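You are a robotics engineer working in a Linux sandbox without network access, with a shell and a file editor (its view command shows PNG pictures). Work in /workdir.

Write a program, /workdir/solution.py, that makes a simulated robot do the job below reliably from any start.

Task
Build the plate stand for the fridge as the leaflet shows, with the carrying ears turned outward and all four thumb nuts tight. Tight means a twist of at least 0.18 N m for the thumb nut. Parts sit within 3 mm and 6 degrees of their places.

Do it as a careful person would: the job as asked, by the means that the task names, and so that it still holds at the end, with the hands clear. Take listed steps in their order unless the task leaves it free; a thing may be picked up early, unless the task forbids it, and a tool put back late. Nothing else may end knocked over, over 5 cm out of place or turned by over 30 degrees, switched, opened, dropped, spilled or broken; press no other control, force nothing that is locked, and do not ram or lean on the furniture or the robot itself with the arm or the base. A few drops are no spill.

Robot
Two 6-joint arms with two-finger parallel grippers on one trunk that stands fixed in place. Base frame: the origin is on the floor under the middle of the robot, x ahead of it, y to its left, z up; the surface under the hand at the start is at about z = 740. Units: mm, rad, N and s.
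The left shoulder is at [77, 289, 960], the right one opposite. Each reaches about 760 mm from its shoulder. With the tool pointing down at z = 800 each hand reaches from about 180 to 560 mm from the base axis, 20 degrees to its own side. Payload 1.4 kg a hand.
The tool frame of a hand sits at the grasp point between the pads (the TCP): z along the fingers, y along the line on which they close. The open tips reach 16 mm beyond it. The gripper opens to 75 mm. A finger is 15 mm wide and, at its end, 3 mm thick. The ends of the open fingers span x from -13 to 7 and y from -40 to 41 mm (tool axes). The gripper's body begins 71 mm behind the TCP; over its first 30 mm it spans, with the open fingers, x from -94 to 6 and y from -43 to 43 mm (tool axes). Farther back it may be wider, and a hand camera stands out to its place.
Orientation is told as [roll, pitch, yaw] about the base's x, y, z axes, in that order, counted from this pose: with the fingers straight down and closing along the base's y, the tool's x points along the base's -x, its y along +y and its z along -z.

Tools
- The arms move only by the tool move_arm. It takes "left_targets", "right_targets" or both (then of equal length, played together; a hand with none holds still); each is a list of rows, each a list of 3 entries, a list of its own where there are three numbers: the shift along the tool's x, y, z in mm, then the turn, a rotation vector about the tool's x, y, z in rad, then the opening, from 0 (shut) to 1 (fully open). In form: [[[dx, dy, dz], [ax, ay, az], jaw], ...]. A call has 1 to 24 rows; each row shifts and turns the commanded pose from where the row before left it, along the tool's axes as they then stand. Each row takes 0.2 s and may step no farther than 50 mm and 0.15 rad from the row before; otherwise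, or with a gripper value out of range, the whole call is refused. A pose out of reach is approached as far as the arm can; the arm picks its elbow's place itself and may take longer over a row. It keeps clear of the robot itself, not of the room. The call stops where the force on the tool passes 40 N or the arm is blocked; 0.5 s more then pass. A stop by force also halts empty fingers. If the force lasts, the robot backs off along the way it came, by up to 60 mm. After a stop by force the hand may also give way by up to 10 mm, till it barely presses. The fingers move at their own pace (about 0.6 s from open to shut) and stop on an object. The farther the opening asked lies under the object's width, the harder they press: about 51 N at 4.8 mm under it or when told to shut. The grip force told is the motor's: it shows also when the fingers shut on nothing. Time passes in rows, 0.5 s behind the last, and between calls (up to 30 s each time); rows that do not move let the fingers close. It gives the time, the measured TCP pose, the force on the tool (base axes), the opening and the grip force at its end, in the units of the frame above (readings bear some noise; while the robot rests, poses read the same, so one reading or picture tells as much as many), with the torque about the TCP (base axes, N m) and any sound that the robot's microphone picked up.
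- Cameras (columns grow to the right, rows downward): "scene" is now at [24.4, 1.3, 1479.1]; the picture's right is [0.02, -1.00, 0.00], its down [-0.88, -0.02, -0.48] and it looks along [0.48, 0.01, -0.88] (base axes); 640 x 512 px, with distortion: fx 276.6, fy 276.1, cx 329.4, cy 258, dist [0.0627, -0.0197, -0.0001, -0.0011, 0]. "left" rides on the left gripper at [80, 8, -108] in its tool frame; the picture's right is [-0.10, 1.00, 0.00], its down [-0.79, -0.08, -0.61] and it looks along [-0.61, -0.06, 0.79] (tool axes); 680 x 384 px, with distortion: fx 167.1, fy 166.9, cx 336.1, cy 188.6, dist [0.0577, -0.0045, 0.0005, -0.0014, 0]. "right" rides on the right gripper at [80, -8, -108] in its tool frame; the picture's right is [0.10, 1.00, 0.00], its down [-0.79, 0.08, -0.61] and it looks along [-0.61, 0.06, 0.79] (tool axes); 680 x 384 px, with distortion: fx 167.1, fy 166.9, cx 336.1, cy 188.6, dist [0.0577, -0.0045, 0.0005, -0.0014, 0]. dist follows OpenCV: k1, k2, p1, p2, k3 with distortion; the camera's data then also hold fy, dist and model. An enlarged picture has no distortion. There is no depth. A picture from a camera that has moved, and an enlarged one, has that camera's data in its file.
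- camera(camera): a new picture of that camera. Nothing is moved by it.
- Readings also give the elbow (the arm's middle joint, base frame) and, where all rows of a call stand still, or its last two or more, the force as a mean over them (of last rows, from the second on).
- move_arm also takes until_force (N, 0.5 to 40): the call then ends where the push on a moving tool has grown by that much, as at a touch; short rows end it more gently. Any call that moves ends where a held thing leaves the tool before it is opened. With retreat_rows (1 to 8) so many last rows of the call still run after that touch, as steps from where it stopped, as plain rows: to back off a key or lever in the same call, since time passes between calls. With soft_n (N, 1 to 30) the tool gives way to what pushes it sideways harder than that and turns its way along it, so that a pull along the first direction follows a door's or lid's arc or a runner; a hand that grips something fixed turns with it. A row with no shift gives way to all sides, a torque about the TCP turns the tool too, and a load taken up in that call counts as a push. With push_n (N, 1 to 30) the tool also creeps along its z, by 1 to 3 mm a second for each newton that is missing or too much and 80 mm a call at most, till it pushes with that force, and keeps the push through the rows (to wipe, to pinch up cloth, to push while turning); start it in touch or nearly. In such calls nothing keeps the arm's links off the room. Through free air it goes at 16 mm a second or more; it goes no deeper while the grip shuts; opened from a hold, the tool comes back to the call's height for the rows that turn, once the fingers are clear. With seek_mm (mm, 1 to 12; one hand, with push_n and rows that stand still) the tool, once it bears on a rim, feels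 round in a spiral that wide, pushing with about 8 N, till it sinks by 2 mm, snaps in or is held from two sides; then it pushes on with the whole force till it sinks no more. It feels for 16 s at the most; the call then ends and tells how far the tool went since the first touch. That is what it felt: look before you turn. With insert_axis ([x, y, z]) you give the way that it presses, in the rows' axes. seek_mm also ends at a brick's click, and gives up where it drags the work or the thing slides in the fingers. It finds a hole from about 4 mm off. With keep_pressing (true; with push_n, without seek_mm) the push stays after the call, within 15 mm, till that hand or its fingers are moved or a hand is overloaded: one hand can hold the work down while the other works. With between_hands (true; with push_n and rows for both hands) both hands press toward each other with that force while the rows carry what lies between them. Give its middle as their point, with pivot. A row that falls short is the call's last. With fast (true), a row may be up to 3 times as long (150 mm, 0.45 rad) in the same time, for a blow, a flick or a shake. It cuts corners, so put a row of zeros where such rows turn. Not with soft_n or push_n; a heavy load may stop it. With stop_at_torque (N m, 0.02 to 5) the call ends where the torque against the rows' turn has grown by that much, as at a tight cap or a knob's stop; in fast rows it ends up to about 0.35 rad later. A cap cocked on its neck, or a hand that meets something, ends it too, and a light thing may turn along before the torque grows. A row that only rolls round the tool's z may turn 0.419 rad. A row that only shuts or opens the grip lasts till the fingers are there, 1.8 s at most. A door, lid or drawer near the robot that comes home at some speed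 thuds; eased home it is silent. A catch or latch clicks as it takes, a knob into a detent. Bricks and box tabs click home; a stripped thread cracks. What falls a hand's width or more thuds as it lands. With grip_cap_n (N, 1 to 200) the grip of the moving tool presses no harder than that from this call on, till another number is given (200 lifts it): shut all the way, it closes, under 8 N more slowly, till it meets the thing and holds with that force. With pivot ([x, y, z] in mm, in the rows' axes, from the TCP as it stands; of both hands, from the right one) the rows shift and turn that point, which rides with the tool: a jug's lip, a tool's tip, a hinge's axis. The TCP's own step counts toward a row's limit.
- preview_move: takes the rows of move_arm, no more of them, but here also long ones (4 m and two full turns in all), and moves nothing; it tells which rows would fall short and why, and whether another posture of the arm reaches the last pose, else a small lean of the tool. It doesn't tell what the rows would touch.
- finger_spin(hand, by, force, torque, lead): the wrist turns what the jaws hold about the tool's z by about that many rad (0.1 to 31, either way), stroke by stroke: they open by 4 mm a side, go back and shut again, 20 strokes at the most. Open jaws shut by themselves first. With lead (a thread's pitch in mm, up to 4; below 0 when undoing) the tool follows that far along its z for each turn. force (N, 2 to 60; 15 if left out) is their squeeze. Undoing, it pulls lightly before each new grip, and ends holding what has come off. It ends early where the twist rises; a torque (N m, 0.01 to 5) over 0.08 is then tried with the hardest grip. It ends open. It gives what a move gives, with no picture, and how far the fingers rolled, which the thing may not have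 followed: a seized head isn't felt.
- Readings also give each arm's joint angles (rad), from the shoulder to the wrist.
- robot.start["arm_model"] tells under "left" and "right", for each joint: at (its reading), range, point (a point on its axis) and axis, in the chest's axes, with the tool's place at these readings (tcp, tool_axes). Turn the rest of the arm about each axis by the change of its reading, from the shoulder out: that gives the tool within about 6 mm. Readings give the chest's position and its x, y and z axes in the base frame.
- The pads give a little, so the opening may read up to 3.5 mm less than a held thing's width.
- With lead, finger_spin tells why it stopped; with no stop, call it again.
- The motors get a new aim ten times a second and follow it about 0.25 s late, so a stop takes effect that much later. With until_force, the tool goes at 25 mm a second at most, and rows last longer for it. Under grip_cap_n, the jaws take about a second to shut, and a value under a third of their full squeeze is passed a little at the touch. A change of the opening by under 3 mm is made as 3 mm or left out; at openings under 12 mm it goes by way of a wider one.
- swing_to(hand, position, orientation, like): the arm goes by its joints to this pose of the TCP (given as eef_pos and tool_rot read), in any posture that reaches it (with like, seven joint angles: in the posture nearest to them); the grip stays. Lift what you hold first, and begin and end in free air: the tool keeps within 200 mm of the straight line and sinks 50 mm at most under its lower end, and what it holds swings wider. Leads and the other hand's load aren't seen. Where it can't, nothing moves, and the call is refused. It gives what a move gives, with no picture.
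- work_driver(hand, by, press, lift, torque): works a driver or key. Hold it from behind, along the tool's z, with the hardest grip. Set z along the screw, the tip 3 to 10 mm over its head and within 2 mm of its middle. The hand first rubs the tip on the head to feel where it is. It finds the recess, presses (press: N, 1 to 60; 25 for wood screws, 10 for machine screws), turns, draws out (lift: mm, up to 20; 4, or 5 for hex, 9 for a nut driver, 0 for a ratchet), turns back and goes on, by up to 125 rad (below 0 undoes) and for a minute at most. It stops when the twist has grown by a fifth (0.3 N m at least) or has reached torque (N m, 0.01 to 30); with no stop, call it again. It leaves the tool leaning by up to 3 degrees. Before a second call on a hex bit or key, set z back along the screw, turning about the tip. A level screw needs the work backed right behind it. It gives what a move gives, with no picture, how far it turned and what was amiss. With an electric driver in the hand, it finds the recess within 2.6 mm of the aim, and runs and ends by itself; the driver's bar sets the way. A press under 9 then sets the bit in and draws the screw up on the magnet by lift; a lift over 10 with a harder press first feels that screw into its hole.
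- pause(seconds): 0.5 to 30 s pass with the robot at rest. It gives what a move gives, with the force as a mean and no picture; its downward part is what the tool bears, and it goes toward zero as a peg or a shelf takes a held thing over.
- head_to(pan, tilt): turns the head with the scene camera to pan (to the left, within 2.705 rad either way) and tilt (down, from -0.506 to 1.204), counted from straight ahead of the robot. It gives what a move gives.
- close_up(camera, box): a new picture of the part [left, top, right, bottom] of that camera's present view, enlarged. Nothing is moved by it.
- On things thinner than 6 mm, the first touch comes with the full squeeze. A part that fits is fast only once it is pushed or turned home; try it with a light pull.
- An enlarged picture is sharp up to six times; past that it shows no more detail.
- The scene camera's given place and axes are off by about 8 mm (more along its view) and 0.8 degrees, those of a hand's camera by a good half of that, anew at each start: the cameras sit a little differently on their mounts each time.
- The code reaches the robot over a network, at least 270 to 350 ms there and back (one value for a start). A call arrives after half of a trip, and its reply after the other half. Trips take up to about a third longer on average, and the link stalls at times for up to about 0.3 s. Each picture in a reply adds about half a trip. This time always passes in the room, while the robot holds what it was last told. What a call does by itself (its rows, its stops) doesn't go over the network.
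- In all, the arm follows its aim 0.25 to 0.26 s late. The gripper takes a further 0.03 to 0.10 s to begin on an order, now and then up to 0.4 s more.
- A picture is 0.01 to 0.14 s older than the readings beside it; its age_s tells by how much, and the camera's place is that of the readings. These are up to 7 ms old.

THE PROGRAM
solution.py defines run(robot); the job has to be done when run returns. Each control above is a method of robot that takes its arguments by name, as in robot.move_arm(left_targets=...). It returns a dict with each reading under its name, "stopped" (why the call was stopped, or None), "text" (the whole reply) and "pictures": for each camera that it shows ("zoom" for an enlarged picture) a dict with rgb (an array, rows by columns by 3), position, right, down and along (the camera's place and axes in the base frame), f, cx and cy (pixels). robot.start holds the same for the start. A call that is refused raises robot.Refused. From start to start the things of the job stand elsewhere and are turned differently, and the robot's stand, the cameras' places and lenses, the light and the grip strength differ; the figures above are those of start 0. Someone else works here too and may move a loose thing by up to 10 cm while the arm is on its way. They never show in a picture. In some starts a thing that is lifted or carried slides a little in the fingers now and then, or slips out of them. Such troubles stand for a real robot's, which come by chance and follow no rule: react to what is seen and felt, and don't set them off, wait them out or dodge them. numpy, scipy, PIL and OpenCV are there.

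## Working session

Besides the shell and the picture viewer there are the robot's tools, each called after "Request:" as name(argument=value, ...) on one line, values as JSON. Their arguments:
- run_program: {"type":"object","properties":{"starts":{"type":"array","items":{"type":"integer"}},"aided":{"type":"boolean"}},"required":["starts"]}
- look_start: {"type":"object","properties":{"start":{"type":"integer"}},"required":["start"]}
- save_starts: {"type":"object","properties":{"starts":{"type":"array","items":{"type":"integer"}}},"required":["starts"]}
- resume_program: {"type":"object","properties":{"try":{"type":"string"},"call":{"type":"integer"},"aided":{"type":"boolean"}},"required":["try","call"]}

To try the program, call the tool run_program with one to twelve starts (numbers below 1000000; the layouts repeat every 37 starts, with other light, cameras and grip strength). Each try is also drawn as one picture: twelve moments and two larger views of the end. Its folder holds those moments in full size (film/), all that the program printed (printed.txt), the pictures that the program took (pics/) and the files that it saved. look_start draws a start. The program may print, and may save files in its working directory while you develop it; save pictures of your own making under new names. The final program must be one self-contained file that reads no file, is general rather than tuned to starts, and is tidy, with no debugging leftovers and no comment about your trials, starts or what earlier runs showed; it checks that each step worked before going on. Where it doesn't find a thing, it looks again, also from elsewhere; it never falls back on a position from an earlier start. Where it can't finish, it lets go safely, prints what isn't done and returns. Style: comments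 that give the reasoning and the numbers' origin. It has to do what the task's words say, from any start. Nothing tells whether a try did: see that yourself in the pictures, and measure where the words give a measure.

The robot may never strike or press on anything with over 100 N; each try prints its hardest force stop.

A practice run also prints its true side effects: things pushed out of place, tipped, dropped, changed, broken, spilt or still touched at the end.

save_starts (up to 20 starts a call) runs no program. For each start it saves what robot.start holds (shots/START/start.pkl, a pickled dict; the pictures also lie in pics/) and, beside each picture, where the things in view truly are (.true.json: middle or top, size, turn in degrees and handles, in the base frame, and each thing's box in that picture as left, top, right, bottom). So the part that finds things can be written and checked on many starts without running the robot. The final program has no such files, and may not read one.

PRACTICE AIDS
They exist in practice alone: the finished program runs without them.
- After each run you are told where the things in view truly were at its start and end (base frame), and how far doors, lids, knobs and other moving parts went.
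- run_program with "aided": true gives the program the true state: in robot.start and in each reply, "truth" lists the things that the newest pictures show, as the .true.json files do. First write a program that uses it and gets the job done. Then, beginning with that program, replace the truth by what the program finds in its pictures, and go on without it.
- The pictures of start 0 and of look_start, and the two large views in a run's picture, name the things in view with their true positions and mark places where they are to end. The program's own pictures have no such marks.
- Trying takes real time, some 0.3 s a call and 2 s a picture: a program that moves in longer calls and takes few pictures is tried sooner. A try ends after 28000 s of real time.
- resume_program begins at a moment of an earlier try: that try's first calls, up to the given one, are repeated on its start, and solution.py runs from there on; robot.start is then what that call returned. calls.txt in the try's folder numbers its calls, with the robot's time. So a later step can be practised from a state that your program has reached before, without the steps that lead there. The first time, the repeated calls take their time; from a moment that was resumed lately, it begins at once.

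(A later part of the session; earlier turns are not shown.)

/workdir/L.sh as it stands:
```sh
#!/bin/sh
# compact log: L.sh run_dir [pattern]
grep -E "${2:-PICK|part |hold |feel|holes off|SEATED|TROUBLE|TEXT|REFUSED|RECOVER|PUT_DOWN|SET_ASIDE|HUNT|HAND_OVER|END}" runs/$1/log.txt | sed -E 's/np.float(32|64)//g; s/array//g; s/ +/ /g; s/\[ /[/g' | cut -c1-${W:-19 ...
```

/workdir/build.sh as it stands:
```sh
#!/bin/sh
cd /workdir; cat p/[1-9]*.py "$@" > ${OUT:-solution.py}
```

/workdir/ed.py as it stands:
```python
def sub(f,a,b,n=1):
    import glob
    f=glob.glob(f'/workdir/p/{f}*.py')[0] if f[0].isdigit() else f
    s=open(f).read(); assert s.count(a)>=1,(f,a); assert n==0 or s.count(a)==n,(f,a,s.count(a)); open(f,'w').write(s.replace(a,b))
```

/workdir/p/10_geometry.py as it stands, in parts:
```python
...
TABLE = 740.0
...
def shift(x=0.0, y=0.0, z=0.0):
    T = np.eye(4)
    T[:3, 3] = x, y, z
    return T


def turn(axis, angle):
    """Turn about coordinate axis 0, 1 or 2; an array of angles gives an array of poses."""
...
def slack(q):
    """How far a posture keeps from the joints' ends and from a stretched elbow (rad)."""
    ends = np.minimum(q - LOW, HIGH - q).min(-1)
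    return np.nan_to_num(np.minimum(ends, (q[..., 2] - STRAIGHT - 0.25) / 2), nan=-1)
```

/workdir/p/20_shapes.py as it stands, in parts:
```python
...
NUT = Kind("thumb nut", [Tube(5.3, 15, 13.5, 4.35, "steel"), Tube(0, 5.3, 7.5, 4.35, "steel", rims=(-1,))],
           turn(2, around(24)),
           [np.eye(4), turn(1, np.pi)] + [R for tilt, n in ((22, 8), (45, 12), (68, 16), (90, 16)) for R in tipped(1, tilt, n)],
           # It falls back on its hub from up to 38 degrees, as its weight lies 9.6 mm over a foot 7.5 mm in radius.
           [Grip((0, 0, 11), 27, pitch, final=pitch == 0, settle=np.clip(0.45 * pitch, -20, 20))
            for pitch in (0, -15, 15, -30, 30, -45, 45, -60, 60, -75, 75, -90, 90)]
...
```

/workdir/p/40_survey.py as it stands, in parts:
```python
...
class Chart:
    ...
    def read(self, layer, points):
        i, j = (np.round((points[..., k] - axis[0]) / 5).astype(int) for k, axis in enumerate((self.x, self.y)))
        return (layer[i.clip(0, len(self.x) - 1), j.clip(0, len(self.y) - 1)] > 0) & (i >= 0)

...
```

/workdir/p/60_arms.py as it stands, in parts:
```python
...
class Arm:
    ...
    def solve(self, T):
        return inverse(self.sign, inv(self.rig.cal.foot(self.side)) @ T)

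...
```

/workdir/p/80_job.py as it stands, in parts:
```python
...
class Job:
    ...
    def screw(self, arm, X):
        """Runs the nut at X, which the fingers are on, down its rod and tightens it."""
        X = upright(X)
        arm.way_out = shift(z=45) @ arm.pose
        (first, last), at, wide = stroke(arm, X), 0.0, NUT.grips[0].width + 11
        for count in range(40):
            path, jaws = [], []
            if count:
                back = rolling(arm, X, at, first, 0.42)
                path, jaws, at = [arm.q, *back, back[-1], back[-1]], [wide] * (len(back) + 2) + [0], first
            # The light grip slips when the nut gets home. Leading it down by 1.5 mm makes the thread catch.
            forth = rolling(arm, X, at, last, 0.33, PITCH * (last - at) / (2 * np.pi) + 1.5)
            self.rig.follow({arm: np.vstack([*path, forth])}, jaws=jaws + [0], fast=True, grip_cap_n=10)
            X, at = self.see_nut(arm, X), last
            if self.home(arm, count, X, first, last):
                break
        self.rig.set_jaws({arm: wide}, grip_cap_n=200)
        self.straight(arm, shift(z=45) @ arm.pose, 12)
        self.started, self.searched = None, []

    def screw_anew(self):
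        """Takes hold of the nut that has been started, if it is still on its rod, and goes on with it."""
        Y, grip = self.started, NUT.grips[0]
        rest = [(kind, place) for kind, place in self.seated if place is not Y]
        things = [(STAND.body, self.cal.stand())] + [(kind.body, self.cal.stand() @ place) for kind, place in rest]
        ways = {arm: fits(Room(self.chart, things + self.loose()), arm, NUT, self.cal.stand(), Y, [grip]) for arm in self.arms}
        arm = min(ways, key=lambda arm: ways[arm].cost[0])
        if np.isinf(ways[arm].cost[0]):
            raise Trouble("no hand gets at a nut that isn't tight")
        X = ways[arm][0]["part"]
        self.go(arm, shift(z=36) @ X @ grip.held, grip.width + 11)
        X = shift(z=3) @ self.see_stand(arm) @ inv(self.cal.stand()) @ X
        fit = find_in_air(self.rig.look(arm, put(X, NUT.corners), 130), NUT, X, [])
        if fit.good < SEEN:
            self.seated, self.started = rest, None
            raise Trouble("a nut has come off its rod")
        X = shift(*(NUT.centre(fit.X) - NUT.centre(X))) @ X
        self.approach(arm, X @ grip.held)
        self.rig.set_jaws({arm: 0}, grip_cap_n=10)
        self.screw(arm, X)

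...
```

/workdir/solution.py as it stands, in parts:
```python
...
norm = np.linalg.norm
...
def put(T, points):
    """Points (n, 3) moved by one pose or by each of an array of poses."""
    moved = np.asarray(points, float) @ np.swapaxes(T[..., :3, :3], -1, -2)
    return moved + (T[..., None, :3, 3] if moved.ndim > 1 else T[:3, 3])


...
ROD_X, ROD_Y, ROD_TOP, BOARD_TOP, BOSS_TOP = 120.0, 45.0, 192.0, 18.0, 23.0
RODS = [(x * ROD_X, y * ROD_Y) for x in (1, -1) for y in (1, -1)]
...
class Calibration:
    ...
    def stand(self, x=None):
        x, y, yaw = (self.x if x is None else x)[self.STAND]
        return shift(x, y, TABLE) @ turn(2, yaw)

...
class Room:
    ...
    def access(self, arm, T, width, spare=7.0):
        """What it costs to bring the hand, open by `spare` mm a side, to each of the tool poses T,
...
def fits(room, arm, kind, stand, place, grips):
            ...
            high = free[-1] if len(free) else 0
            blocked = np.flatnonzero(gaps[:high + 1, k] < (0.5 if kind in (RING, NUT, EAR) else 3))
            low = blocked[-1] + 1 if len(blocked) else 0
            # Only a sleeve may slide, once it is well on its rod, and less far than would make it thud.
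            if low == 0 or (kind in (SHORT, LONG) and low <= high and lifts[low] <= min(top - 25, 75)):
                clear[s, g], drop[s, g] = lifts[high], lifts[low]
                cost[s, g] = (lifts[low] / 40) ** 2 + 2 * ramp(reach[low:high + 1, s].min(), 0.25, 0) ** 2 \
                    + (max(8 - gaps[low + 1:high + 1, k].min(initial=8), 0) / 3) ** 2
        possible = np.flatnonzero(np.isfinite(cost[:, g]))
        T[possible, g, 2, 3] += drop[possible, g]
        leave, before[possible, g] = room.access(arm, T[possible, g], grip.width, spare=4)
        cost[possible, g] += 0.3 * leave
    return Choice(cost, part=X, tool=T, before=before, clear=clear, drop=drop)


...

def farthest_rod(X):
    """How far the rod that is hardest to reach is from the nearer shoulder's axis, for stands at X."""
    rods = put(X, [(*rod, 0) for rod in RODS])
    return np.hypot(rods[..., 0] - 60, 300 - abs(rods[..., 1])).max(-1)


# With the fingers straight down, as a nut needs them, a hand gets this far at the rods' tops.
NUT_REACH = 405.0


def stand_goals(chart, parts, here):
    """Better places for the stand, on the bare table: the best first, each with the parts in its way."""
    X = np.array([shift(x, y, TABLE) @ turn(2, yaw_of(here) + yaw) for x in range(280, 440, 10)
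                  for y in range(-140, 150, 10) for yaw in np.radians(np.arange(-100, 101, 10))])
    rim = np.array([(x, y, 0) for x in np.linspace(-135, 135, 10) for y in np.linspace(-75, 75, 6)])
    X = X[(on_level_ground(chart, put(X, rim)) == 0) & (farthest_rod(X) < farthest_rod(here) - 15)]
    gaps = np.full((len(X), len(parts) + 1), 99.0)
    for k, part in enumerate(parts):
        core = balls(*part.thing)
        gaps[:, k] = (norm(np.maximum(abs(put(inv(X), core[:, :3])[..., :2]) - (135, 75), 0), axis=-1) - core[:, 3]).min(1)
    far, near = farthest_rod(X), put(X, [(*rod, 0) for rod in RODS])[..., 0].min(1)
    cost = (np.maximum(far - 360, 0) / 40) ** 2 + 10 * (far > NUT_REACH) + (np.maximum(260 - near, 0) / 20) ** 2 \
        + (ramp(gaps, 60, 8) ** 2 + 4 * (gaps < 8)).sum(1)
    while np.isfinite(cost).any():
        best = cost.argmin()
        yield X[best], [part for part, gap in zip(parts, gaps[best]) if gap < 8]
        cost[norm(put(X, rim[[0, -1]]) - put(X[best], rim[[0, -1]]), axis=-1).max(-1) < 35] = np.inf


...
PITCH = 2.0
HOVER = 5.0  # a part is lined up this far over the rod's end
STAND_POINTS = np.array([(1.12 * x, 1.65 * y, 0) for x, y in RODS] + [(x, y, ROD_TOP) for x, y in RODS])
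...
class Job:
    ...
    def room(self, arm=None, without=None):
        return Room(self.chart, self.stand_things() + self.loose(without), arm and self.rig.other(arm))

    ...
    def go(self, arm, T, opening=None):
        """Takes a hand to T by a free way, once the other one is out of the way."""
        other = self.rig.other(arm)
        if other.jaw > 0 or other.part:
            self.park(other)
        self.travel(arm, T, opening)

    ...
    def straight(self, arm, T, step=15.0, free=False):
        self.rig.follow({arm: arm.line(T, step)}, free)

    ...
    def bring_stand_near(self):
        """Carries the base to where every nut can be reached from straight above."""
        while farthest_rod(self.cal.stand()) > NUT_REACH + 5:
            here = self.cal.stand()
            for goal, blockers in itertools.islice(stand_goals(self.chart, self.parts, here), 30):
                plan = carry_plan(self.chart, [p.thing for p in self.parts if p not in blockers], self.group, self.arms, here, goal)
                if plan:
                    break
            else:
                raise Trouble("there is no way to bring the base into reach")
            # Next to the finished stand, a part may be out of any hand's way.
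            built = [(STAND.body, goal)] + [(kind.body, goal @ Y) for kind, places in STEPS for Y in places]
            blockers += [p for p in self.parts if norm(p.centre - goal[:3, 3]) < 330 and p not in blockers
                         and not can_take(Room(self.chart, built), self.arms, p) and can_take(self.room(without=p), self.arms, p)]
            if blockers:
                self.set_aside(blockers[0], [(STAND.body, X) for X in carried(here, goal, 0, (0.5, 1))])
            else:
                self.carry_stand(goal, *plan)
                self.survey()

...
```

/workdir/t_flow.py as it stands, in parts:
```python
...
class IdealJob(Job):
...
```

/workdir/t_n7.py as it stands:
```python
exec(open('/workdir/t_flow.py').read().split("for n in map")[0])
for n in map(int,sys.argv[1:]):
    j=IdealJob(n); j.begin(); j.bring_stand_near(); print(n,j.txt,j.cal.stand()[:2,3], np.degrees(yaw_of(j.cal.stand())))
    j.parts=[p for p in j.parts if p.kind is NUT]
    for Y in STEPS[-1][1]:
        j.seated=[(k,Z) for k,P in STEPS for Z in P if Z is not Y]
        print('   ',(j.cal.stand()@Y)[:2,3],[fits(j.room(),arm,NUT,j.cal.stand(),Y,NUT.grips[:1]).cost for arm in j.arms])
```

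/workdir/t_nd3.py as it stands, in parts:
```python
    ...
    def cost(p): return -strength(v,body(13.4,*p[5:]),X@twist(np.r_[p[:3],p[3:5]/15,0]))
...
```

```bash
cd /workdir && export OMP_NUM_THREADS=1; cat > t_n8.py <<'EOF'
exec(open('/workdir/t_flow.py').read().split("for n in map")[0])
j=IdealJob(7); arm=j.arms[0]
for d in (340,360,370,380,390,398,405,415):
    for z in (178,202):
        X=shift(60+d*0.774,300-d*0.633,TABLE+z); a=np.arange(-3.2,3.2,0.2)
        q=arm.solve(X@turn(2,-a)@NUT.grips[0].held); s=slack(q)
        print(d,z,''.join('.' if v<0 else str(min(9,int(v*33))) for v in s), '%.2f'%s.max(), q[s.argmax()])
EOF
python3 t_n8.py
```

```text
340 178 .........3999999999999999999982. 0.35 [ 0.82  0.26  1.7   1.18  1.57 -1.58]
340 202 .........3888777666666667778882. 0.27 [ 0.81  0.21  1.66  1.27  1.57 -1.79]
360 178 .........2999999888888889999981. 0.33 [ 0.81  0.33  1.6   1.21  1.57 -1.59]
360 202 .........2877666555445556667781. 0.25 [ 0.8   0.29  1.56  1.29  1.57 -1.8 ]
370 178 .........2999988877777788899981. 0.32 [ 0.8   0.37  1.55  1.22  1.57 -1.6 ]
370 202 .........2776655444444445566771. 0.23 [ 0.8   0.33  1.51  1.3   1.57 -1.8 ]
380 178 .........2999887766666677889981. 0.30 [ 0.8   0.41  1.5   1.24  1.57 -1.6 ]
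380 202 .........2766554433333344556671. 0.22 [ 0.8   0.37  1.46  1.32  1.57 -1.8 ]
390 178 .........2998876655555666788981. 0.28 [0.57 0.42 1.48 1.24 1.57 1.77]
390 202 .........2665443322222233455661. 0.20 [ 0.8   0.41  1.4   1.33  1.57 -1.8 ]
398 178 .........2988766554444556678881. 0.28 [0.58 0.45 1.44 1.25 1.57 1.78]
398 202 .........2654432211111122345561. 0.19 [ 0.79  0.44  1.35  1.35  1.57 -1.81]
405 178 .........2887665443333445667881. 0.27 [0.58 0.48 1.39 1.27 1.57 1.78]
405 202 .........2554322100000012234551. 0.18 [ 0.79  0.47  1.31  1.36  1.57 -1.81]
415 178 .........2876554332222334566781. 0.25 [ 0.79  0.52  1.34  1.29  1.57 -1.81]
415 202 .........2543210.......00123451. 0.15 [ 0.79  0.52  1.24  1.38  1.57 -1.81]
```

```bash
cd /workdir && grep -h " cal " runs/01[2-5]*/log.txt | sed -E 's/ +/ /g' | awk '{print $4, $0}' | cut -c1-170 | head -30
```

```text
left [16 t45] cal left [ 2.56 -1.04 -3.53 0.29 -0.15 0.02 -0. 0. -0. 3.7 0.82 -0.04 1.28 0.9 5.3 0.14 0.41 -0.16]
right [26 t73] cal right [-1.62 -0.91 -1.16 -0.19 -0.14 -0.01 -0. -0. 0. 0.49 -1.18 1.93 -1.62 0.8 2.18 -0.1 -0.44 -0.28]
left [16 t39] cal left [ 0.14 -0.48 -0.83 0.21 -0.17 0. -0. 0. 0. 0.32 -0.47 -2.84 2.19 -0.35 1.2 0.12 0.04 0.04]
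right [26 t67] cal right [-6.85 0.58 -0.54 -0.1 -0.1 0. 0. -0. -0. -4.35 -1.32 0.58 4.25 -0.89 1.42 0.15 0.17 0.25]
left [16 t38] cal left [-2.61 0.6 -1.36 0.11 0.01 -0.03 0.01 -0. -0. -1.31 0.44 1.61 -1.66 3.88 -2.72 -0.12 0.56 -0.08]
right [25 t63] cal right [ 3.58 -4.1 -2.48 -0.22 -0.04 -0.06 -0.02 0. 0.01 1.58 -3.1 2.94 -1.31 4.27 4.28 0.25 0.33 -0.39]
left [16 t42] cal left [ 1.12 -0.12 -3.11 0.28 -0.15 0.02 -0.01 -0. 0.01 2.87 0.31 -0.96 -0.35 5.46 10.68 0.05 -0.21 0.03]
right [26 t67] cal right [-3.75 0.35 -0.97 -0.35 -0.31 0. 0. 0. 0. -0.58 -2.09 -1.46 1.3 -2.04 6.14 0.03 0.12 -0.06]
left [16 t45] cal left [ 2.53 -0.91 -3.34 0.25 -0.19 0.02 -0. 0.01 -0. 3.59 0.78 -0.09 1.27 1.01 5.14 0.16 0.4 -0.18]
right [26 t73] cal right [-1.57 -1.23 -1.85 -0.22 -0.16 -0.01 -0. -0. 0. 0.62 -1.14 2.01 -1.72 0.81 2.29 -0.12 -0.42 -0.25]
left [16 t47] cal left [-4.35 -0.21 -0.86 0.11 -0.04 0.02 -0. -0. -0. -2.78 -2.36 -1.49 -0.82 1.51 3.66 0.18 0.39 0.28]
right [25 t69] cal right [ 2.29 -3.18 -2.59 -0.14 -0.19 -0.04 -0.01 -0. -0. 0.04 -0.36 0.71 3.55 -1.88 0.85 -0.13 0.48 0.09]
left [16 t38] cal left [-2.47 0.88 -0.49 0.1 0.03 -0.03 0.01 -0. -0. -1.42 0.39 1.66 -1.69 4. -2.62 -0.05 0.59 -0.01]
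right [25 t63] cal right [ 3.61 -4.43 -2.64 -0.2 -0.07 -0.06 -0.02 -0. 0.01 1.67 -3.13 2.81 -1.2 4.07 4.06 0.28 0.25 -0.3 ]
left [16 t42] cal left [ 1.22 -0.12 -3.05 0.3 -0.13 0.02 -0.01 -0. 0.01 2.87 0.23 -1.04 0. 5.27 10.47 0.01 -0.22 0.07]
right [26 t66] cal right [-3.63 0.45 -1.38 -0.3 -0.29 0. 0. -0. 0. -0.48 -2.07 -1.49 1.47 -2.1 6.25 0.04 0.07 -0.01]
left [16 t45] cal left [ 1.88 0.08 -2.25 0.28 -0.17 0.03 -0.01 0. -0. 1.97 -0.33 0.31 2.17 -0.52 -8.63 0.55 -0.07 0.2 ]
right [26 t73] cal right [ 2.27 -0.29 -1.77 -0.42 -0.3 -0.01 -0. 0.01 -0. 2.56 0.24 -1.83 0.29 -1.79 2.04 -0.06 0.35 -0.01]
left [16 t58] cal left [-0.11 0.79 -2.04 0.03 -0.03 0.01 -0. -0.01 0.01 1.05 0.1 -0.33 -0.03 -1.51 0.16 -0.18 0.08 -0.18]
right [26 t88] cal right [ 0.85 2.47 -1.75 -0.12 -0.1 0.01 0. -0.01 0.01 1.4 1.27 0.79 5.05 -2.01 -3.67 -0.3 -0.2 -0.25]
left [16 t41] cal left [ 0.89 -2.26 -3.21 0.09 -0.28 -0.03 0.01 -0.01 0. 1.48 1.98 0.82 -1.44 3.95 -7.32 0.02 0.01 -0.04]
right [28 t68] cal right [-3.6 -1.07 -1.09 -0.16 -0.19 0. 0. 0.01 -0. -0.79 0.11 2.51 1.89 0.13 1.8 0.03 0.08 0.08]
left [16 t50] cal left [ 5.41 1.47 -1.7 0.15 -0.13 0.02 -0. 0.01 0.01 5.31 -0.49 1.97 3.8 -1.08 -5.62 -0.03 -0.32 0.23]
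left [16 t41] cal left [-2.54 0.73 -0.59 0.15 -0.01 -0.03 0.01 -0. -0. -1.34 0.46 1.54 -1.55 3.91 -2.79 -0.13 0.56 -0.14]
right [25 t67] cal right [ 3.67 -4.35 -2.56 -0.2 -0.05 -0.06 -0.02 0. 0.01 1.56 -3.14 3.05 -1.38 4.44 4.45 0.25 0.39 -0.5 ]
left [16 t47] cal left [-0.19 0.75 -2.31 0.04 -0.02 0.01 -0. -0.01 0. 1.2 -0. -0.46 0.16 -1.44 0.42 -0.16 0.07 -0.21]
right [26 t76] cal right [ 0.9 2.45 -2.37 -0.15 -0.11 0.01 0. -0.01 0.01 1.52 1.26 0.8 5.14 -2.06 -3.54 -0.32 -0.22 -0.24]
```

```bash
cd /workdir && cat > e1.py <<'EOF'
exec(open('ed.py').read())
sub('70', '''def farthest_rod(X):
    """How far the rod that is hardest to reach is from the nearer shoulder's axis, for stands at X."""
    rods = put(X, [(*rod, 0) for rod in RODS])
    return np.hypot(rods[..., 0] - 60, 300 - abs(rods[..., 1])).max(-1)


# With the fingers straight down, as a nut needs them, a hand gets this far at the rods' tops.
NUT_REACH = 405.0


def stand_goals(chart, parts, here):
''', '''def overreach(arms, X):
    """For stands at X: how far the worst rod's end lies beyond where a hand can turn a nut, fingers straight down."""
    rods, radii, beyond = put(X, [(*rod, 0) for rod in RODS]), np.arange(320.0, 420.0), []
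    for arm in arms:
        shoulder = np.array([60, 300 * arm.sign, 0])
        T = np.array([shift(*shoulder) @ shift(r, 0, TABLE + ROD_TOP + 5) for r in radii]) @ NUT.grips[0].held
        beyond.append(norm((rods - shoulder)[..., :2], axis=-1) - radii[arm.slack(arm.solve(T)) > 0.05].max(initial=320))
    return np.min(beyond, axis=0).max(-1)


def stand_goals(chart, parts, arms, here):
''')
sub('70', "(farthest_rod(X) < farthest_rod(here) - 15)]", "(overreach(arms, X) < overreach(arms, here) - 15)]")
sub('70', '''    far, near = farthest_rod(X), put''', '''    far, near = overreach(arms, X), put''')
sub('70', "(np.maximum(far - 360, 0) / 40) ** 2 + 10 * (far > NUT_REACH)", "(np.maximum(far + 40, 0) / 40) ** 2 + 10 * (far > 0)")
sub('70', '''        possible = np.flatnonzero(np.isfinite(cost[:, g]))
        T[possible, g, 2, 3] += drop[possible, g]
        leave, before[possible, g] = room.access(arm, T[possible, g], grip.width, spare=4)
        cost[possible, g] += 0.3 * leave
''', '''        if kind is not NUT:  # which the hand leaves the way it came
            possible = np.flatnonzero(np.isfinite(cost[:, g]))
            T[possible, g, 2, 3] += drop[possible, g]
            leave, before[possible, g] = room.access(arm, T[possible, g], grip.width, spare=4)
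            cost[possible, g] += 0.3 * leave
''')
sub('80', "while farthest_rod(self.cal.stand()) > NUT_REACH + 5:", "while overreach(self.arms, self.cal.stand()) > 8:")
sub('80', "stand_goals(self.chart, self.parts, here)", "stand_goals(self.chart, self.parts, self.arms, here)")
sub('80', "arm.way_out = shift(z=45) @ arm.pose\n", "arm.way_out = shift(z=OFF_NUT) @ X @ NUT.grips[0].held\n")
sub('80', "self.straight(arm, shift(z=45) @ arm.pose, 12)", "arm.way_out = shift(z=OFF_NUT) @ arm.pose\n        self.straight(arm, arm.way_out, 12)")
sub('80', "self.go(arm, shift(z=36) @ X @ grip.held", "self.go(arm, shift(z=OFF_NUT + 6) @ X @ grip.held")
sub('80', "HOVER = 5.0 ", "OFF_NUT = 24.0  # raised by this much from a nut, the fingertips are 1 cm over the rod's end\nHOVER = 5.0 ")
EOF
python3 e1.py; export OMP_NUM_THREADS=1; python3 t_n7.py 7 0 1 2 3 2>&1 | cut -c1-200; ./build.sh devrun.py exp1.py; python3 -c "import ast;ast.parse(open('solution.py').read())"
```

```text
7  [360. -80.] 107.0
    [281.88  21.6 ] [array([0.09]), array([0.27])]
    [367.95  47.91] [array([0.44]), array([inf])]
    [ 352.05 -207.91] [array([inf]), array([0.])]
    [ 438.12 -181.6 ] [array([inf]), array([0.4])]
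0  [300. -50.] 90.0
    [255.  70.] [array([0.]), array([0.71])]
    [345.  70.] [array([0.13]), array([inf])]
    [ 255. -170.] [array([inf]), array([0.])]
    [ 345. -170.] [array([inf]), array([0.01])]
1  eaL0>(400,440,740) [330. -50.] -84.99999999999999
    [ 385.29 -165.62] [array([inf]), array([0.07])]
    [ 295.63 -173.47] [array([inf]), array([0.])]
    [364.37  73.47] [array([0.24]), array([inf])]
    [274.71  65.62] [array([0.01]), array([0.89])]
2  [310.  90.] 83.99999999999999
    [277.79 214.05] [array([0.]), array([inf])]
    [367.3  204.64] [array([0.01]), array([inf])]
    [252.7  -24.64] [array([0.15]), array([0.03])]
    [342.21 -34.05] [array([inf]), array([0.33])]
3  [310. -60.] 95.0
    [254.71  55.62] [array([0.01]), array([0.5])]
    [344.37  63.47] [array([0.15]), array([inf])]
    [ 275.63 -183.47] [array([inf]), array([0.])]
    [ 365.29 -175.62] [array([inf]), array([0.02])]
```

Request:
run_program(starts=[17,11,7,3])

```text
start 17: the program ran to its end; ended at 382 s after 134 calls; force stops 0; side effects: stand nut1 is still touched; picture: runs/016_start17/film.png
truly, at the start (base frame, mm): plate stand base middle [414.0, 71.0, 836.0], turned -10.0 degrees; plate ring middle [335.0, -235.0, 755.0], turned 1.0 degrees; plate bar middle [384.0, 414.0, 762.0], turned -78.0 degrees; plate bar middle [437.0, 426.0, 762.0], turned -78.0 degrees; plate bar middle [490.0, 437.0, 762.0], turned -78.0 degrees; plate bar middle [543.0, 449.0, 762.0], turned -78.0 degrees; carrying ear middle [285.0, 467.0, 764.0], turned -78.0 degrees; carrying ear middle [305.0, 305.0, 763.0], turned 131.0 degrees; short sleeve middle [586.0, -175.0, 769.0], turned -103.0 degrees; long sleeve middle [535.0, -149.0, 787.0], turned -90.0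 degrees; short sleeve middle [475.0, -203.0, 777.0], turned -90.0 degrees; long sleeve middle [535.0, -203.0, 787.0], turned -90.0 degrees; short sleeve middle [593.0, -220.0, 769.0], turned -46.0 degrees; long sleeve middle [535.0, -257.0, 787.0], turned -90.0 degrees; short sleeve middle [501.0, -240.0, 777.0], turned -55.0 degrees; long sleeve middle [535.0, -311.0, 787.0], turned -90.0 degrees
truly, at the end (base frame, mm): plate stand base middle [341.0, 46.0, 836.0], turned -110.0 degrees; plate ring middle [335.0, -235.0, 755.0], turned 1.0 degrees; plate bar middle [384.0, 414.0, 762.0], turned -78.0 degrees; plate bar middle [437.0, 426.0, 762.0], turned -78.0 degrees; plate bar middle [490.0, 437.0, 762.0], turned -78.0 degrees; plate bar middle [543.0, 449.0, 762.0], turned -78.0 degrees; carrying ear middle [285.0, 467.0, 764.0], turned -78.0 degrees; carrying ear middle [305.0, 305.0, 763.0], turned 131.0 degrees; short sleeve middle [586.0, -175.0, 769.0], turned -103.0 degrees; long sleeve middle [535.0, -149.0, 787.0], turned -90.0 degrees; short sleeve middle [475.0, -203.0, 777.0], turned -90.0 degrees; long sleeve middle [535.0, -203.0, 787.0], turned -90.0 degrees; short sleeve middle [593.0, -220.0, 769.0], turned -46.0 degrees; long sleeve middle [535.0, -257.0, 787.0], turned -90.0 degrees; short sleeve middle [501.0, -240.0, 777.0], turned -55.0 degrees; long sleeve middle [535.0, -311.0, 787.0], turned -90.0 degrees
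ay[0])
           ~~~~~~~~~^^^^^^^^^^^^^
  File "solution.py", line 2482, in g
    try: r = f(s, *a, **k)
             ~^^^^^^^^^^^^
  File "solution.py", line 2277, in seat
    return self.screw(arm, arm.pose @ inv(arm.hold))
           ~~~~~~~~~~^^^^^^^^^^^^^^^^^^^^^^^^^^^^^^^
  File "solution.py", line 2482, in g
    try: r = f(s, *a, **k)
             ~^^^^^^^^^^^^
  File "solution.py", line 2341, in screw
    if self.home(arm, count, X, first, last):
       ~~~~~~~~~^^^^^^^^^^^^^^^^^^^^^^^^^^^^
  File "solution.py", line 2579, in exp_home
    raise RuntimeError("done")
RuntimeError: done

start 11: the program ran to its end; ended at 388 s after 139 calls; force stops 0; side effects: stand nut0 is still touched; picture: runs/016_start11/film.png
truly, at the start (base frame, mm): plate stand base middle [346.0, 106.0, 836.0], turned -166.0 degrees; plate ring middle [237.0, -199.0, 755.0], turned 93.0 degrees; plate bar middle [338.0, 472.0, 762.0], turned -89.0 degrees; plate bar middle [400.0, 437.0, 762.0], turned -88.0 degrees; plate bar middle [454.0, 440.0, 762.0], turned -88.0 degrees; plate bar middle [508.0, 442.0, 762.0], turned -88.0 degrees; carrying ear middle [241.0, 498.0, 764.0], turned 110.0 degrees; carrying ear middle [256.0, 336.0, 764.0], turned 46.0 degrees; short sleeve middle [609.0, -163.0, 769.0], turned 43.0 degrees; long sleeve middle [486.0, -104.0, 787.0], turned -92.0 degrees; short sleeve middle [457.0, -35.0, 748.0], turned -2.0 degrees; long sleeve middle [484.0, -158.0, 787.0], turned -92.0 degrees; short sleeve middle [422.0, -210.0, 777.0], turned -92.0 degrees; long sleeve middle [482.0, -212.0, 787.0], turned -92.0 degrees; short sleeve middle [550.0, -203.0, 769.0], turned 148.0 degrees; long sleeve middle [480.0, -266.0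, 787.0], turned -92.0 degrees
truly, at the end (base frame, mm): plate stand base middle [301.0, 80.0, 836.0], turned -95.0 degrees; plate ring middle [237.0, -199.0, 755.0], turned 93.0 degrees; plate bar middle [338.0, 472.0, 762.0], turned -89.0 degrees; plate bar middle [400.0, 437.0, 762.0], turned -88.0 degrees; plate bar middle [454.0, 440.0, 762.0], turned -88.0 degrees; plate bar middle [508.0, 442.0, 762.0], turned -88.0 degrees; carrying ear middle [241.0, 498.0, 764.0], turned 110.0 degrees; carrying ear middle [256.0, 336.0, 764.0], turned 46.0 degrees; short sleeve middle [609.0, -163.0, 769.0], turned 43.0 degrees; long sleeve middle [486.0, -104.0, 787.0], turned -92.0 degrees; short sleeve middle [457.0, -35.0, 748.0], turned -2.0 degrees; long sleeve middle [484.0, -158.0, 787.0], turned -92.0 degrees; short sleeve middle [422.0, -210.0, 777.0], turned -92.0 degrees; long sleeve middle [482.0, -212.0, 787.0], turned -92.0 degrees; short sleeve middle [550.0, -203.0, 769.0], turned 148.0 degrees; long sleeve middle [480.0, -266.0, 787.0], turned -92.0 degrees
ay[0])
           ~~~~~~~~~^^^^^^^^^^^^^
  File "solution.py", line 2482, in g
    try: r = f(s, *a, **k)
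             ~^^^^^^^^^^^^
  File "solution.py", line 2277, in seat
    return self.screw(arm, arm.pose @ inv(arm.hold))
           ~~~~~~~~~~^^^^^^^^^^^^^^^^^^^^^^^^^^^^^^^
  File "solution.py", line 2482, in g
    try: r = f(s, *a, **k)
             ~^^^^^^^^^^^^
  File "solution.py", line 2341, in screw
    if self.home(arm, count, X, first, last):
       ~~~~~~~~~^^^^^^^^^^^^^^^^^^^^^^^^^^^^
  File "solution.py", line 2579, in exp_home
    raise RuntimeError("done")
RuntimeError: done

start 7: the program ran to its end; ended at 420 s after 134 calls; force stops 0; side effects: stand nut0 is still touched; picture: runs/016_start7/film.png
truly, at the start (base frame, mm): plate stand base middle [490.0, -63.0, 836.0], turned 167.0 degrees; plate ring middle [347.0, -505.0, 754.0], turned -31.0 degrees; plate bar middle [439.0, 233.0, 762.0], turned -95.0 degrees; plate bar middle [493.0, 228.0, 762.0], turned -95.0 degrees; plate bar middle [547.0, 223.0, 762.0], turned -95.0 degrees; plate bar middle [600.0, 218.0, 762.0], turned -95.0 degrees; carrying ear middle [360.0, 313.0, 764.0], turned -95.0 degrees; carrying ear middle [348.0, 156.0, 764.0], turned 113.0 degrees; short sleeve middle [647.0, -325.0, 769.0], turned -124.0 degrees; long sleeve middle [585.0, -299.0, 787.0], turned -90.0 degrees; short sleeve middle [551.0, -320.0, 777.0], turned 166.0 degrees; long sleeve middle [585.0, -353.0, 787.0], turned -90.0 degrees; short sleeve middle [525.0, -407.0, 777.0], turned -90.0 degrees; long sleeve middle [585.0, -407.0, 787.0], turned -90.0 degrees; short sleeve middle [705.0, -420.0, 769.0], turned -72.0 degrees; long sleeve middle [585.0, -461.0, 787.0], turned -90.0 degrees
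truly, at the end (base frame, mm): plate stand base middle [341.0, -76.0, 836.0], turned 106.0 degrees; plate ring middle [347.0, -505.0, 754.0], turned -31.0 degrees; plate bar middle [439.0, 233.0, 762.0], turned -95.0 degrees; plate bar middle [493.0, 228.0, 762.0], turned -95.0 degrees; plate bar middle [547.0, 223.0, 762.0], turned -95.0 degrees; plate bar middle [600.0, 218.0, 762.0], turned -95.0 degrees; carrying ear middle [360.0, 313.0, 764.0], turned -95.0 degrees; carrying ear middle [348.0, 156.0, 764.0], turned 113.0 degrees; short sleeve middle [647.0, -325.0, 769.0], turned -124.0 degrees; long sleeve middle [585.0, -299.0, 787.0], turned -90.0 degrees; short sleeve middle [551.0, -320.0, 777.0], turned 166.0 degrees; long sleeve middle [585.0, -353.0, 787.0], turned -90.0 degrees; short sleeve middle [525.0, -407.0, 777.0], turned -90.0 degrees; long sleeve middle [585.0, -407.0, 787.0], turned -90.0 degrees; short sleeve middle [705.0, -420.0, 769.0], turned -72.0 degrees; long sleeve middle [585.0, -461.0, 787.0], turned -90.0 degrees
ay[0])
           ~~~~~~~~~^^^^^^^^^^^^^
  File "solution.py", line 2482, in g
    try: r = f(s, *a, **k)
             ~^^^^^^^^^^^^
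  File "solution.py", line 2277, in seat
    return self.screw(arm, arm.pose @ inv(arm.hold))
           ~~~~~~~~~~^^^^^^^^^^^^^^^^^^^^^^^^^^^^^^^
  File "solution.py", line 2482, in g
    try: r = f(s, *a, **k)
             ~^^^^^^^^^^^^
  File "solution.py", line 2341, in screw
    if self.home(arm, count, X, first, last):
       ~~~~~~~~~^^^^^^^^^^^^^^^^^^^^^^^^^^^^
  File "solution.py", line 2579, in exp_home
    raise RuntimeError("done")
RuntimeError: done

start 3: the program ran to its end; ended at 337 s after 123 calls; force stops 0; side effects: stand nut2 is still touched; picture: runs/016_start3/film.png
truly, at the start (base frame, mm): plate stand base middle [437.0, -23.0, 836.0], turned 155.0 degrees; plate ring middle [305.0, -350.0, 755.0], turned -90.0 degrees; plate bar middle [353.0, 266.0, 762.0], turned -90.0 degrees; plate bar middle [407.0, 266.0, 762.0], turned -90.0 degrees; plate bar middle [611.0, 343.0, 746.0], turned 78.0 degrees; plate bar middle [515.0, 266.0, 762.0], turned -90.0 degrees; carrying ear middle [265.0, 348.0, 761.0], turned 3.0 degrees; carrying ear middle [256.0, 248.0, 762.0], turned 107.0 degrees; short sleeve middle [561.0, -185.0, 769.0], turned 65.0 degrees; long sleeve middle [535.0, -249.0, 787.0], turned -90.0 degrees; short sleeve middle [609.0, -294.0, 769.0], turned 133.0 degrees; long sleeve middle [535.0, -303.0, 787.0], turned -90.0 degrees; short sleeve middle [495.0, -396.0, 777.0], turned 121.0 degrees; long sleeve middle [535.0, -357.0, 787.0], turned -90.0 degrees; short sleeve middle [618.0, -386.0, 769.0], turned -101.0 degrees; long sleeve middle [535.0, -411.0, 787.0], turned -90.0 degrees
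truly, at the end (base frame, mm): plate stand base middle [304.0, -51.0, 836.0], turned 94.0 degrees; plate ring middle [305.0, -350.0, 755.0], turned -90.0 degrees; plate bar middle [353.0, 266.0, 762.0], turned -90.0 degrees; plate bar middle [407.0, 266.0, 762.0], turned -90.0 degrees; plate bar middle [611.0, 343.0, 746.0], turned 78.0 degrees; plate bar middle [515.0, 266.0, 762.0], turned -90.0 degrees; carrying ear middle [265.0, 348.0, 761.0], turned 3.0 degrees; carrying ear middle [256.0, 248.0, 762.0], turned 107.0 degrees; short sleeve middle [561.0, -185.0, 769.0], turned 65.0 degrees; long sleeve middle [535.0, -249.0, 787.0], turned -90.0 degrees; short sleeve middle [609.0, -294.0, 769.0], turned 133.0 degrees; long sleeve middle [535.0, -303.0, 787.0], turned -90.0 degrees; short sleeve middle [495.0, -396.0, 777.0], turned 121.0 degrees; long sleeve middle [535.0, -357.0, 787.0], turned -90.0 degrees; short sleeve middle [618.0, -386.0, 769.0], turned -101.0 degrees; long sleeve middle [535.0, -411.0, 787.0], turned -90.0 degrees
ay[0])
           ~~~~~~~~~^^^^^^^^^^^^^
  File "solution.py", line 2482, in g
    try: r = f(s, *a, **k)
             ~^^^^^^^^^^^^
  File "solution.py", line 2277, in seat
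    return self.screw(arm, arm.pose @ inv(arm.hold))
           ~~~~~~~~~~^^^^^^^^^^^^^^^^^^^^^^^^^^^^^^^
  File "solution.py", line 2482, in g
    try: r = f(s, *a, **k)
             ~^^^^^^^^^^^^
  File "solution.py", line 2341, in screw
    if self.home(arm, count, X, first, last):
       ~~~~~~~~~^^^^^^^^^^^^^^^^^^^^^^^^^^^^
  File "solution.py", line 2579, in exp_home
    raise RuntimeError("done")
RuntimeError: done
```

```bash
cd /workdir; for r in 17 11; do echo == $r; W=150 ./L.sh 016_start$r "PICK|PUT_DOWN|TROUBLE|TEXT|feel|END|stand .*local" | awk '/STROKE/{s=1} s||!/local/' | sed 's/TEXT //'; done
```

```text
== 17
[49 t140] PICK right thumb nut [347.21 -344.4 753.82]
[57 t189] PUT_DOWN
[63 t203] PICK right thumb nut [460. -360. 747.5]
[64 t205] STRAYED right [-4.15 -23.75 11.96 -10. -7.43 -6.44] [-0.06 0.67 1.58 0.95 1.55 -1.61] time: 204.8 | left_eef_pos: [329.5, 398.8, 1193.6
[78 t233] feel 1.2 off [-1.02 0.02 2.58] F [1.2 1.9 2.2]
[82 t238] STROKE 0 nut [-119.88 42.14 182.8 ] 0.0 3.0 tq 0.02 F [-0.2 1.3 1.3] lag6 0.013 yaw -2.996 grip 12.5 26.4
[84 t246] STROKE 1 nut [-119.86 41.42 182.21] 0.0 3.0 tq 0.04 F [0.7 0.5 1. ] lag6 0.009 yaw -2.998 grip 11.7 25.7
[86 t254] STROKE 2 nut [-120.01 40.49 181.38] 0.0 3.0 tq 0.07 F [-0.3 2.1 1.9] lag6 0.009 yaw -2.994 grip 12.2 26.4
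[88 t262] STROKE 3 nut [-120.09 40.07 180.99] 0.0 3.0 tq 0.04 F [-1.5 2.7 0.3] lag6 0.009 yaw -2.993 grip 12.0 26.4
[90 t270] STROKE 4 nut [-119.98 40.86 181.11] 0.0 3.0 tq 0.06 F [-0.5 2.5 0.3] lag6 0.008 yaw -2.992 grip 11.8 25.7
[92 t278] STROKE 5 nut [-120.07 40.27 179.48] 0.0 3.0 tq 0.09 F [0.5 3.4 1.2] lag6 0.008 yaw -2.994 grip 12.2 26.1
[94 t287] STROKE 6 nut [-120.3 40.78 180.14] 0.0 3.0 tq 0.04 F [-0.1 3.5 1.1] lag6 0.010 yaw -2.991 grip 12.0 26.4
[96 t295] STROKE 7 nut [-120.18 39.85 178.46] 0.0 3.0 tq -0.01 F [-1. 2.9 2.1] lag6 0.009 yaw -2.994 grip 10.5 25.7
[98 t303] STROKE 8 nut [-120.1 40.02 177.6 ] 0.0 3.0 tq 0.08 F [-2.2 3.2 0. ] lag6 0.008 yaw -2.992 grip 12.7 26.4
[100 t310] STROKE 9 nut [-120.33 41. 178.1 ] 0.0 3.0 tq 0.02 F [0. 1.2 0.7] lag6 0.014 yaw -2.987 grip 12.3 26.4
[102 t319] STROKE 10 nut [-120.17 40.16 176.49] 0.0 3.0 tq 0.01 F [0.4 2.9 0.6] lag6 0.008 yaw -2.992 grip 13.1 25.7
[103 t319] stand right [0.79 0.82 0.82] local [-0.71 -1.2 -0.59 0.14 0.07 -0.04] 
[106 t330] FREE tq 0.06 F [-1.1 -0.8 -0.4] lag6 0.004 yaw -0.904 grip 0.1 38.0
[107 t332] SHUT tq 0.02 F [-1. -1. -0.3] lag6 0.004 yaw -0.904 grip 58.9 25.1
[108 t333] move_arm time: 332.8 | left_eef_pos: [329.4, 399.0, 1194.3] | left_contact_force: [1.0, 0.3, 0.6] | left_wrist_torque: [0.0, -0.01, 0.
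[108 t333] STOPAT 0.15 tq 0.03 F [-0.8 -1.4 1.3] lag6 0.000 yaw -0.921 grip 58.5 25.1
[109 t333] stand right [0.77 0.79 0.8 ] local [-0.46 1.17 -0.45 0.08 0.07 0.07] 
[110 t340] STOPAT 0.25 tq 0.08 F [-2.7 -0.5 -0.4] lag6 0.010 yaw -1.415 grip 59.3 25.1
[111 t340] stand right [0.77 0.85 0.86] local [-0.42 -1.04 -0.03 -0.01 0.02 -0.06] 
[112 t347] STOPAT 0.25 tq 0.06 F [-1.9 -1.4 -0.8] lag6 0.008 yaw -1.912 grip 59.1 25.1
[113 t347] stand right [0.78 0.83 0.83] local [-0.28 -1.01 -0.16 0.03 0.01 0. ] 
[114 t349] TIGHT 0 a 1.95 tq 0.05 F [-0.4 1.2 0.1] lag6 0.013 yaw -1.944 grip 58.9 25.1
[115 t351] TIGHT 1 a 1.99 tq 0.10 F [-0.5 2.4 0. ] lag6 0.014 yaw -1.984 grip 58.6 25.1
[116 t353] TIGHT 2 a 2.03 tq 0.03 F [0.2 1.3 0.2] lag6 0.011 yaw -2.027 grip 59.3 25.1
[117 t355] TIGHT 3 a 2.07 tq 0.08 F [-0.7 0.8 0.4] lag6 0.015 yaw -2.064 grip 58.8 25.1
[118 t355] stand right [0.78 0.85 0.85] local [0.05 -0.78 -0.02 0.09 -0.05 0.13] 
[119 t358] TIGHT 4 a 2.11 tq 0.03 F [-0.8 1.6 -0.1] lag6 0.016 yaw -2.101 grip 59.1 25.1
[120 t360] TIGHT 5 a 2.15 tq 0.01 F [-0.5 0.9 -0.2] lag6 0.022 yaw -2.140 grip 59.4 25.1
[121 t362] TIGHT 6 a 2.19 tq 0.04 F [-1.3 2.6 1.1] lag6 0.018 yaw -2.184 grip 58.7 25.1
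[122 t364] TIGHT 7 a 2.23 tq 0.07 F [-0.8 0.4 -0.4] lag6 0.020 yaw -2.222 grip 59.0 25.1
[123 t364] stand right [0.76 0.78 0.75] local [-0.63 -1.28 0.09 0.1 0. 0.27] 
[124 t366] TIGHT 8 a 2.27 tq 0.05 F [-0.8 -0.3 0.6] lag6 0.016 yaw -2.263 grip 58.7 25.1
[125 t368] TIGHT 9 a 2.31 tq 0.07 F [-1.4 2.7 0.2] lag6 0.020 yaw -2.302 grip 59.1 25.1
[126 t370] TIGHT 10 a 2.35 tq 0.03 F [0.4 2.3 -0.7] lag6 0.017 yaw -2.344 grip 58.8 25.1
[127 t372] TIGHT 11 a 2.39 tq 0.04 F [0.2 1.2 -0.8] lag6 0.017 yaw -2.382 grip 59.1 25.1
[128 t372] stand right [0.73 0.73 0.71] local [-0.24 -0.83 0.06 0.03 0.02 0.21] 
[129 t375] TIGHT 12 a 2.43 tq 0.07 F [-0.2 1.6 1.1] lag6 0.020 yaw -2.421 grip 59.5 25.1
[130 t376] TIGHT 13 a 2.47 tq 0.05 F [-1.1 0.6 0.4] lag6 0.021 yaw -2.461 grip 59.5 25.1
[131 t378] TIGHT 14 a 2.51 tq 0.03 F [0.4 0.1 0. ] lag6 0.026 yaw -2.495 grip 59.0 25.1
[132 t380] TIGHT 15 a 2.55 tq 0.04 F [0.1 -0.8 0.7] lag6 0.018 yaw -2.543 grip 58.7 25.1
[133 t380] stand right [0.68 0.69 0.67] local [-0.92 -1.15 0.32 0.06 0.06 0.38] 
[134 t380] stand right [0.69 0.7 0.69] local [-0.66 -0.88 0.17 0.05 0.03 0.32] 
[134 t380] END cpu 84 49 pics
== 11
[11 t41] STRAYED left [-52.31 -121.29 110.9 -51.61 -51.98 58.17] [0.26 -1.1 2.65 0.79 1.2 0.43] time: 40.9 | left_eef_pos: [197.0, 184.4, 963.4] 
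[15 t47] STRAYED left [4.28 0.88 27.23 -46.13 34.85 74.8 ] [1.58 -0.15 2.22 1.11 2.4 1.52] time: 47.3 | left_eef_pos: [151.1, 86.6, 937.4] | left
[54 t139] PICK left thumb nut [388.21 -161.76 760.05]
[64 t198] PUT_DOWN
[70 t214] PICK left thumb nut [460. 100. 747.5]
[83 t239] feel 1.2 off [-0.15 0.07 2.41] F [0.3 1.9 4.3]
[87 t244] STROKE 0 nut [118.76 45.46 185.53] 0.0 3.0 tq -0.02 F [2.1 -0.4 -0.1] lag6 -0.015 yaw -2.990 grip 12.5 25.8
[89 t252] STROKE 1 nut [118.42 45.18 184.4 ] 0.0 3.0 tq 0.02 F [1.5 -0.4 3.9] lag6 -0.002 yaw -2.999 grip 7.6 26.0
[91 t259] STROKE 2 nut [118.29 45.17 183.83] 0.0 3.0 tq 0.01 F [1.4 1. 2.6] lag6 -0.008 yaw -2.996 grip 7.6 26.6
[93 t267] STROKE 3 nut [118.5 45.24 183.12] 0.0 3.0 tq 0.01 F [2.6 -0.7 2.5] lag6 -0.004 yaw -2.996 grip 10.2 25.8
[95 t274] STROKE 4 nut [118.28 45.09 182.78] 0.0 3.0 tq 0.07 F [2. 0.9 0.1] lag6 -0.009 yaw -2.994 grip 14.5 25.8
[97 t282] STROKE 5 nut [118.24 45.16 182.13] 0.0 3.0 tq 0.05 F [1.9 -0.5 2.5] lag6 -0.005 yaw -2.996 grip 14.6 26.3
[99 t289] STROKE 6 nut [118.29 45.39 181.5 ] 0.0 3.0 tq 0.02 F [0.2 1.2 1. ] lag6 -0.001 yaw -2.999 grip 13.1 25.8
[101 t297] STROKE 7 nut [118.13 45.23 180.83] 0.0 3.0 tq 0.07 F [1. 0.1 3.6] lag6 -0.005 yaw -2.998 grip 14.6 26.0
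[103 t304] STROKE 8 nut [118.23 45.59 180.17] 0.0 3.0 tq 0.07 F [0.8 0.8 2. ] lag6 -0.005 yaw -2.996 grip 14.0 26.3
[105 t312] STROKE 9 nut [118.04 45.51 179.62] 0.0 3.0 tq 0.04 F [3.8 1.2 2.3] lag6 -0.002 yaw -3.001 grip 10.7 25.8
[107 t319] STROKE 10 nut [118.26 45.54 179.09] 0.0 3.0 tq 0.06 F [1.6 -1. 2. ] lag6 -0.006 yaw -2.996 grip 8.3 26.3
[109 t327] STROKE 11 nut [118.08 45.49 178.23] 0.0 3.0 tq 0.04 F [2.8 -0.1 2.3] lag6 0.001 yaw -3.001 grip 6.5 26.6
[111 t335] STROKE 12 nut [119.07 46. 178.16] 0.0 3.0 tq 0.12 F [0.4 0.2 0. ] lag6 -0.011 yaw -2.991 grip 9.3 26.3
[113 t343] STROKE 13 nut [118.89 45.67 178.07] 0.0 3.0 tq 0.08 F [2.1 0.7 0.7] lag6 -0.017 yaw -2.987 grip 10.8 26.3
[114 t343] stand left [0.81 0.82 0.82] local [-0.66 0.7 0.26 0.09 0.09 0.02] 
[117 t354] FREE tq 0.01 F [-1.9 0.6 -1.7] lag6 -0.008 yaw -0.901 grip 0.0 38.4
[118 t355] SHUT tq 0.02 F [-1.5 1.4 0. ] lag6 -0.002 yaw -0.908 grip 56.0 25.8
[119 t357] TIGHT 0 a 0.94 tq 0.20 F [-0.9 0.4 0.5] lag6 -0.029 yaw -0.917 grip 56.4 25.8
[120 t359] TIGHT 1 a 0.98 tq 0.20 F [-1.6 -0.1 -0.2] lag6 -0.032 yaw -0.950 grip 55.8 25.8
[121 t361] TIGHT 2 a 1.02 tq 0.23 F [-3.6 2.5 0.8] lag6 -0.028 yaw -0.994 grip 56.1 25.5
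[122 t362] TIGHT 3 a 1.06 tq 0.24 F [-1.4 2. 0.5] lag6 -0.033 yaw -1.027 grip 56.1 25.5
[123 t362] stand left [0.76 0.76 0.76] local [-0.44 0.48 0.23 -0. 0.02 -0.07] 
[124 t365] TIGHT 4 a 1.10 tq 0.19 F [-1.7 2.1 0.8] lag6 -0.030 yaw -1.074 grip 56.0 25.5
[125 t367] TIGHT 5 a 1.14 tq 0.12 F [-2.3 1. -0.7] lag6 -0.025 yaw -1.117 grip 56.1 25.2
[126 t369] TIGHT 6 a 1.18 tq 0.20 F [-1.8 1.1 0. ] lag6 -0.027 yaw -1.151 grip 55.7 25.2
[127 t370] TIGHT 7 a 1.22 tq 0.28 F [-1.9 1. -0.4] lag6 -0.035 yaw -1.186 grip 56.1 24.9
[128 t370] stand left [0.72 0.73 0.73] local [0.3 0.05 -0.25 0.02 -0.04 -0.06] 
[129 t373] TIGHT 8 a 1.26 tq 0.42 F [-2.8 2.6 -0.5] lag6 -0.048 yaw -1.210 grip 55.6 24.9
[130 t375] TIGHT 9 a 1.30 tq 0.55 F [-1. 1.6 -0.3] lag6 -0.062 yaw -1.233 grip 56.4 25.2
[131 t377] TIGHT 10 a 1.34 tq 0.63 F [-1.6 2.2 0.6] lag6 -0.071 yaw -1.261 grip 56.1 25.2
[132 t379] TIGHT 11 a 1.38 tq 0.59 F [-1.8 2.1 0.2] lag6 -0.067 yaw -1.306 grip 55.7 25.5
[133 t379] stand left [0.77 0.78 0.77] local [-0.41 0.17 0.35 0.01 0.04 -0.16] 
[134 t381] TIGHT 12 a 1.42 tq 0.52 F [-1.2 1.9 0.1] lag6 -0.057 yaw -1.357 grip 56.0 25.5
[135 t383] TIGHT 13 a 1.46 tq 0.51 F [-2.3 2. 0.6] lag6 -0.054 yaw -1.402 grip 56.1 25.8
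[136 t385] TIGHT 14 a 1.50 tq 0.40 F [-2.4 1.7 0.2] lag6 -0.050 yaw -1.448 grip 55.9 25.8
[137 t387] TIGHT 15 a 1.54 tq 0.39 F [-2.4 1.6 -0.1] lag6 -0.044 yaw -1.493 grip 55.8 25.8
[138 t387] stand left [0.81 0.81 0.82] local [-0.36 -0.24 0.4 0.02 0.04 -0.15] 
[139 t387] stand left [0.81 0.83 0.83] local [-0.22 -0.39 0.34 0.02 0.03 -0.05] 
[139 t387] END cpu 86 50 pics
```

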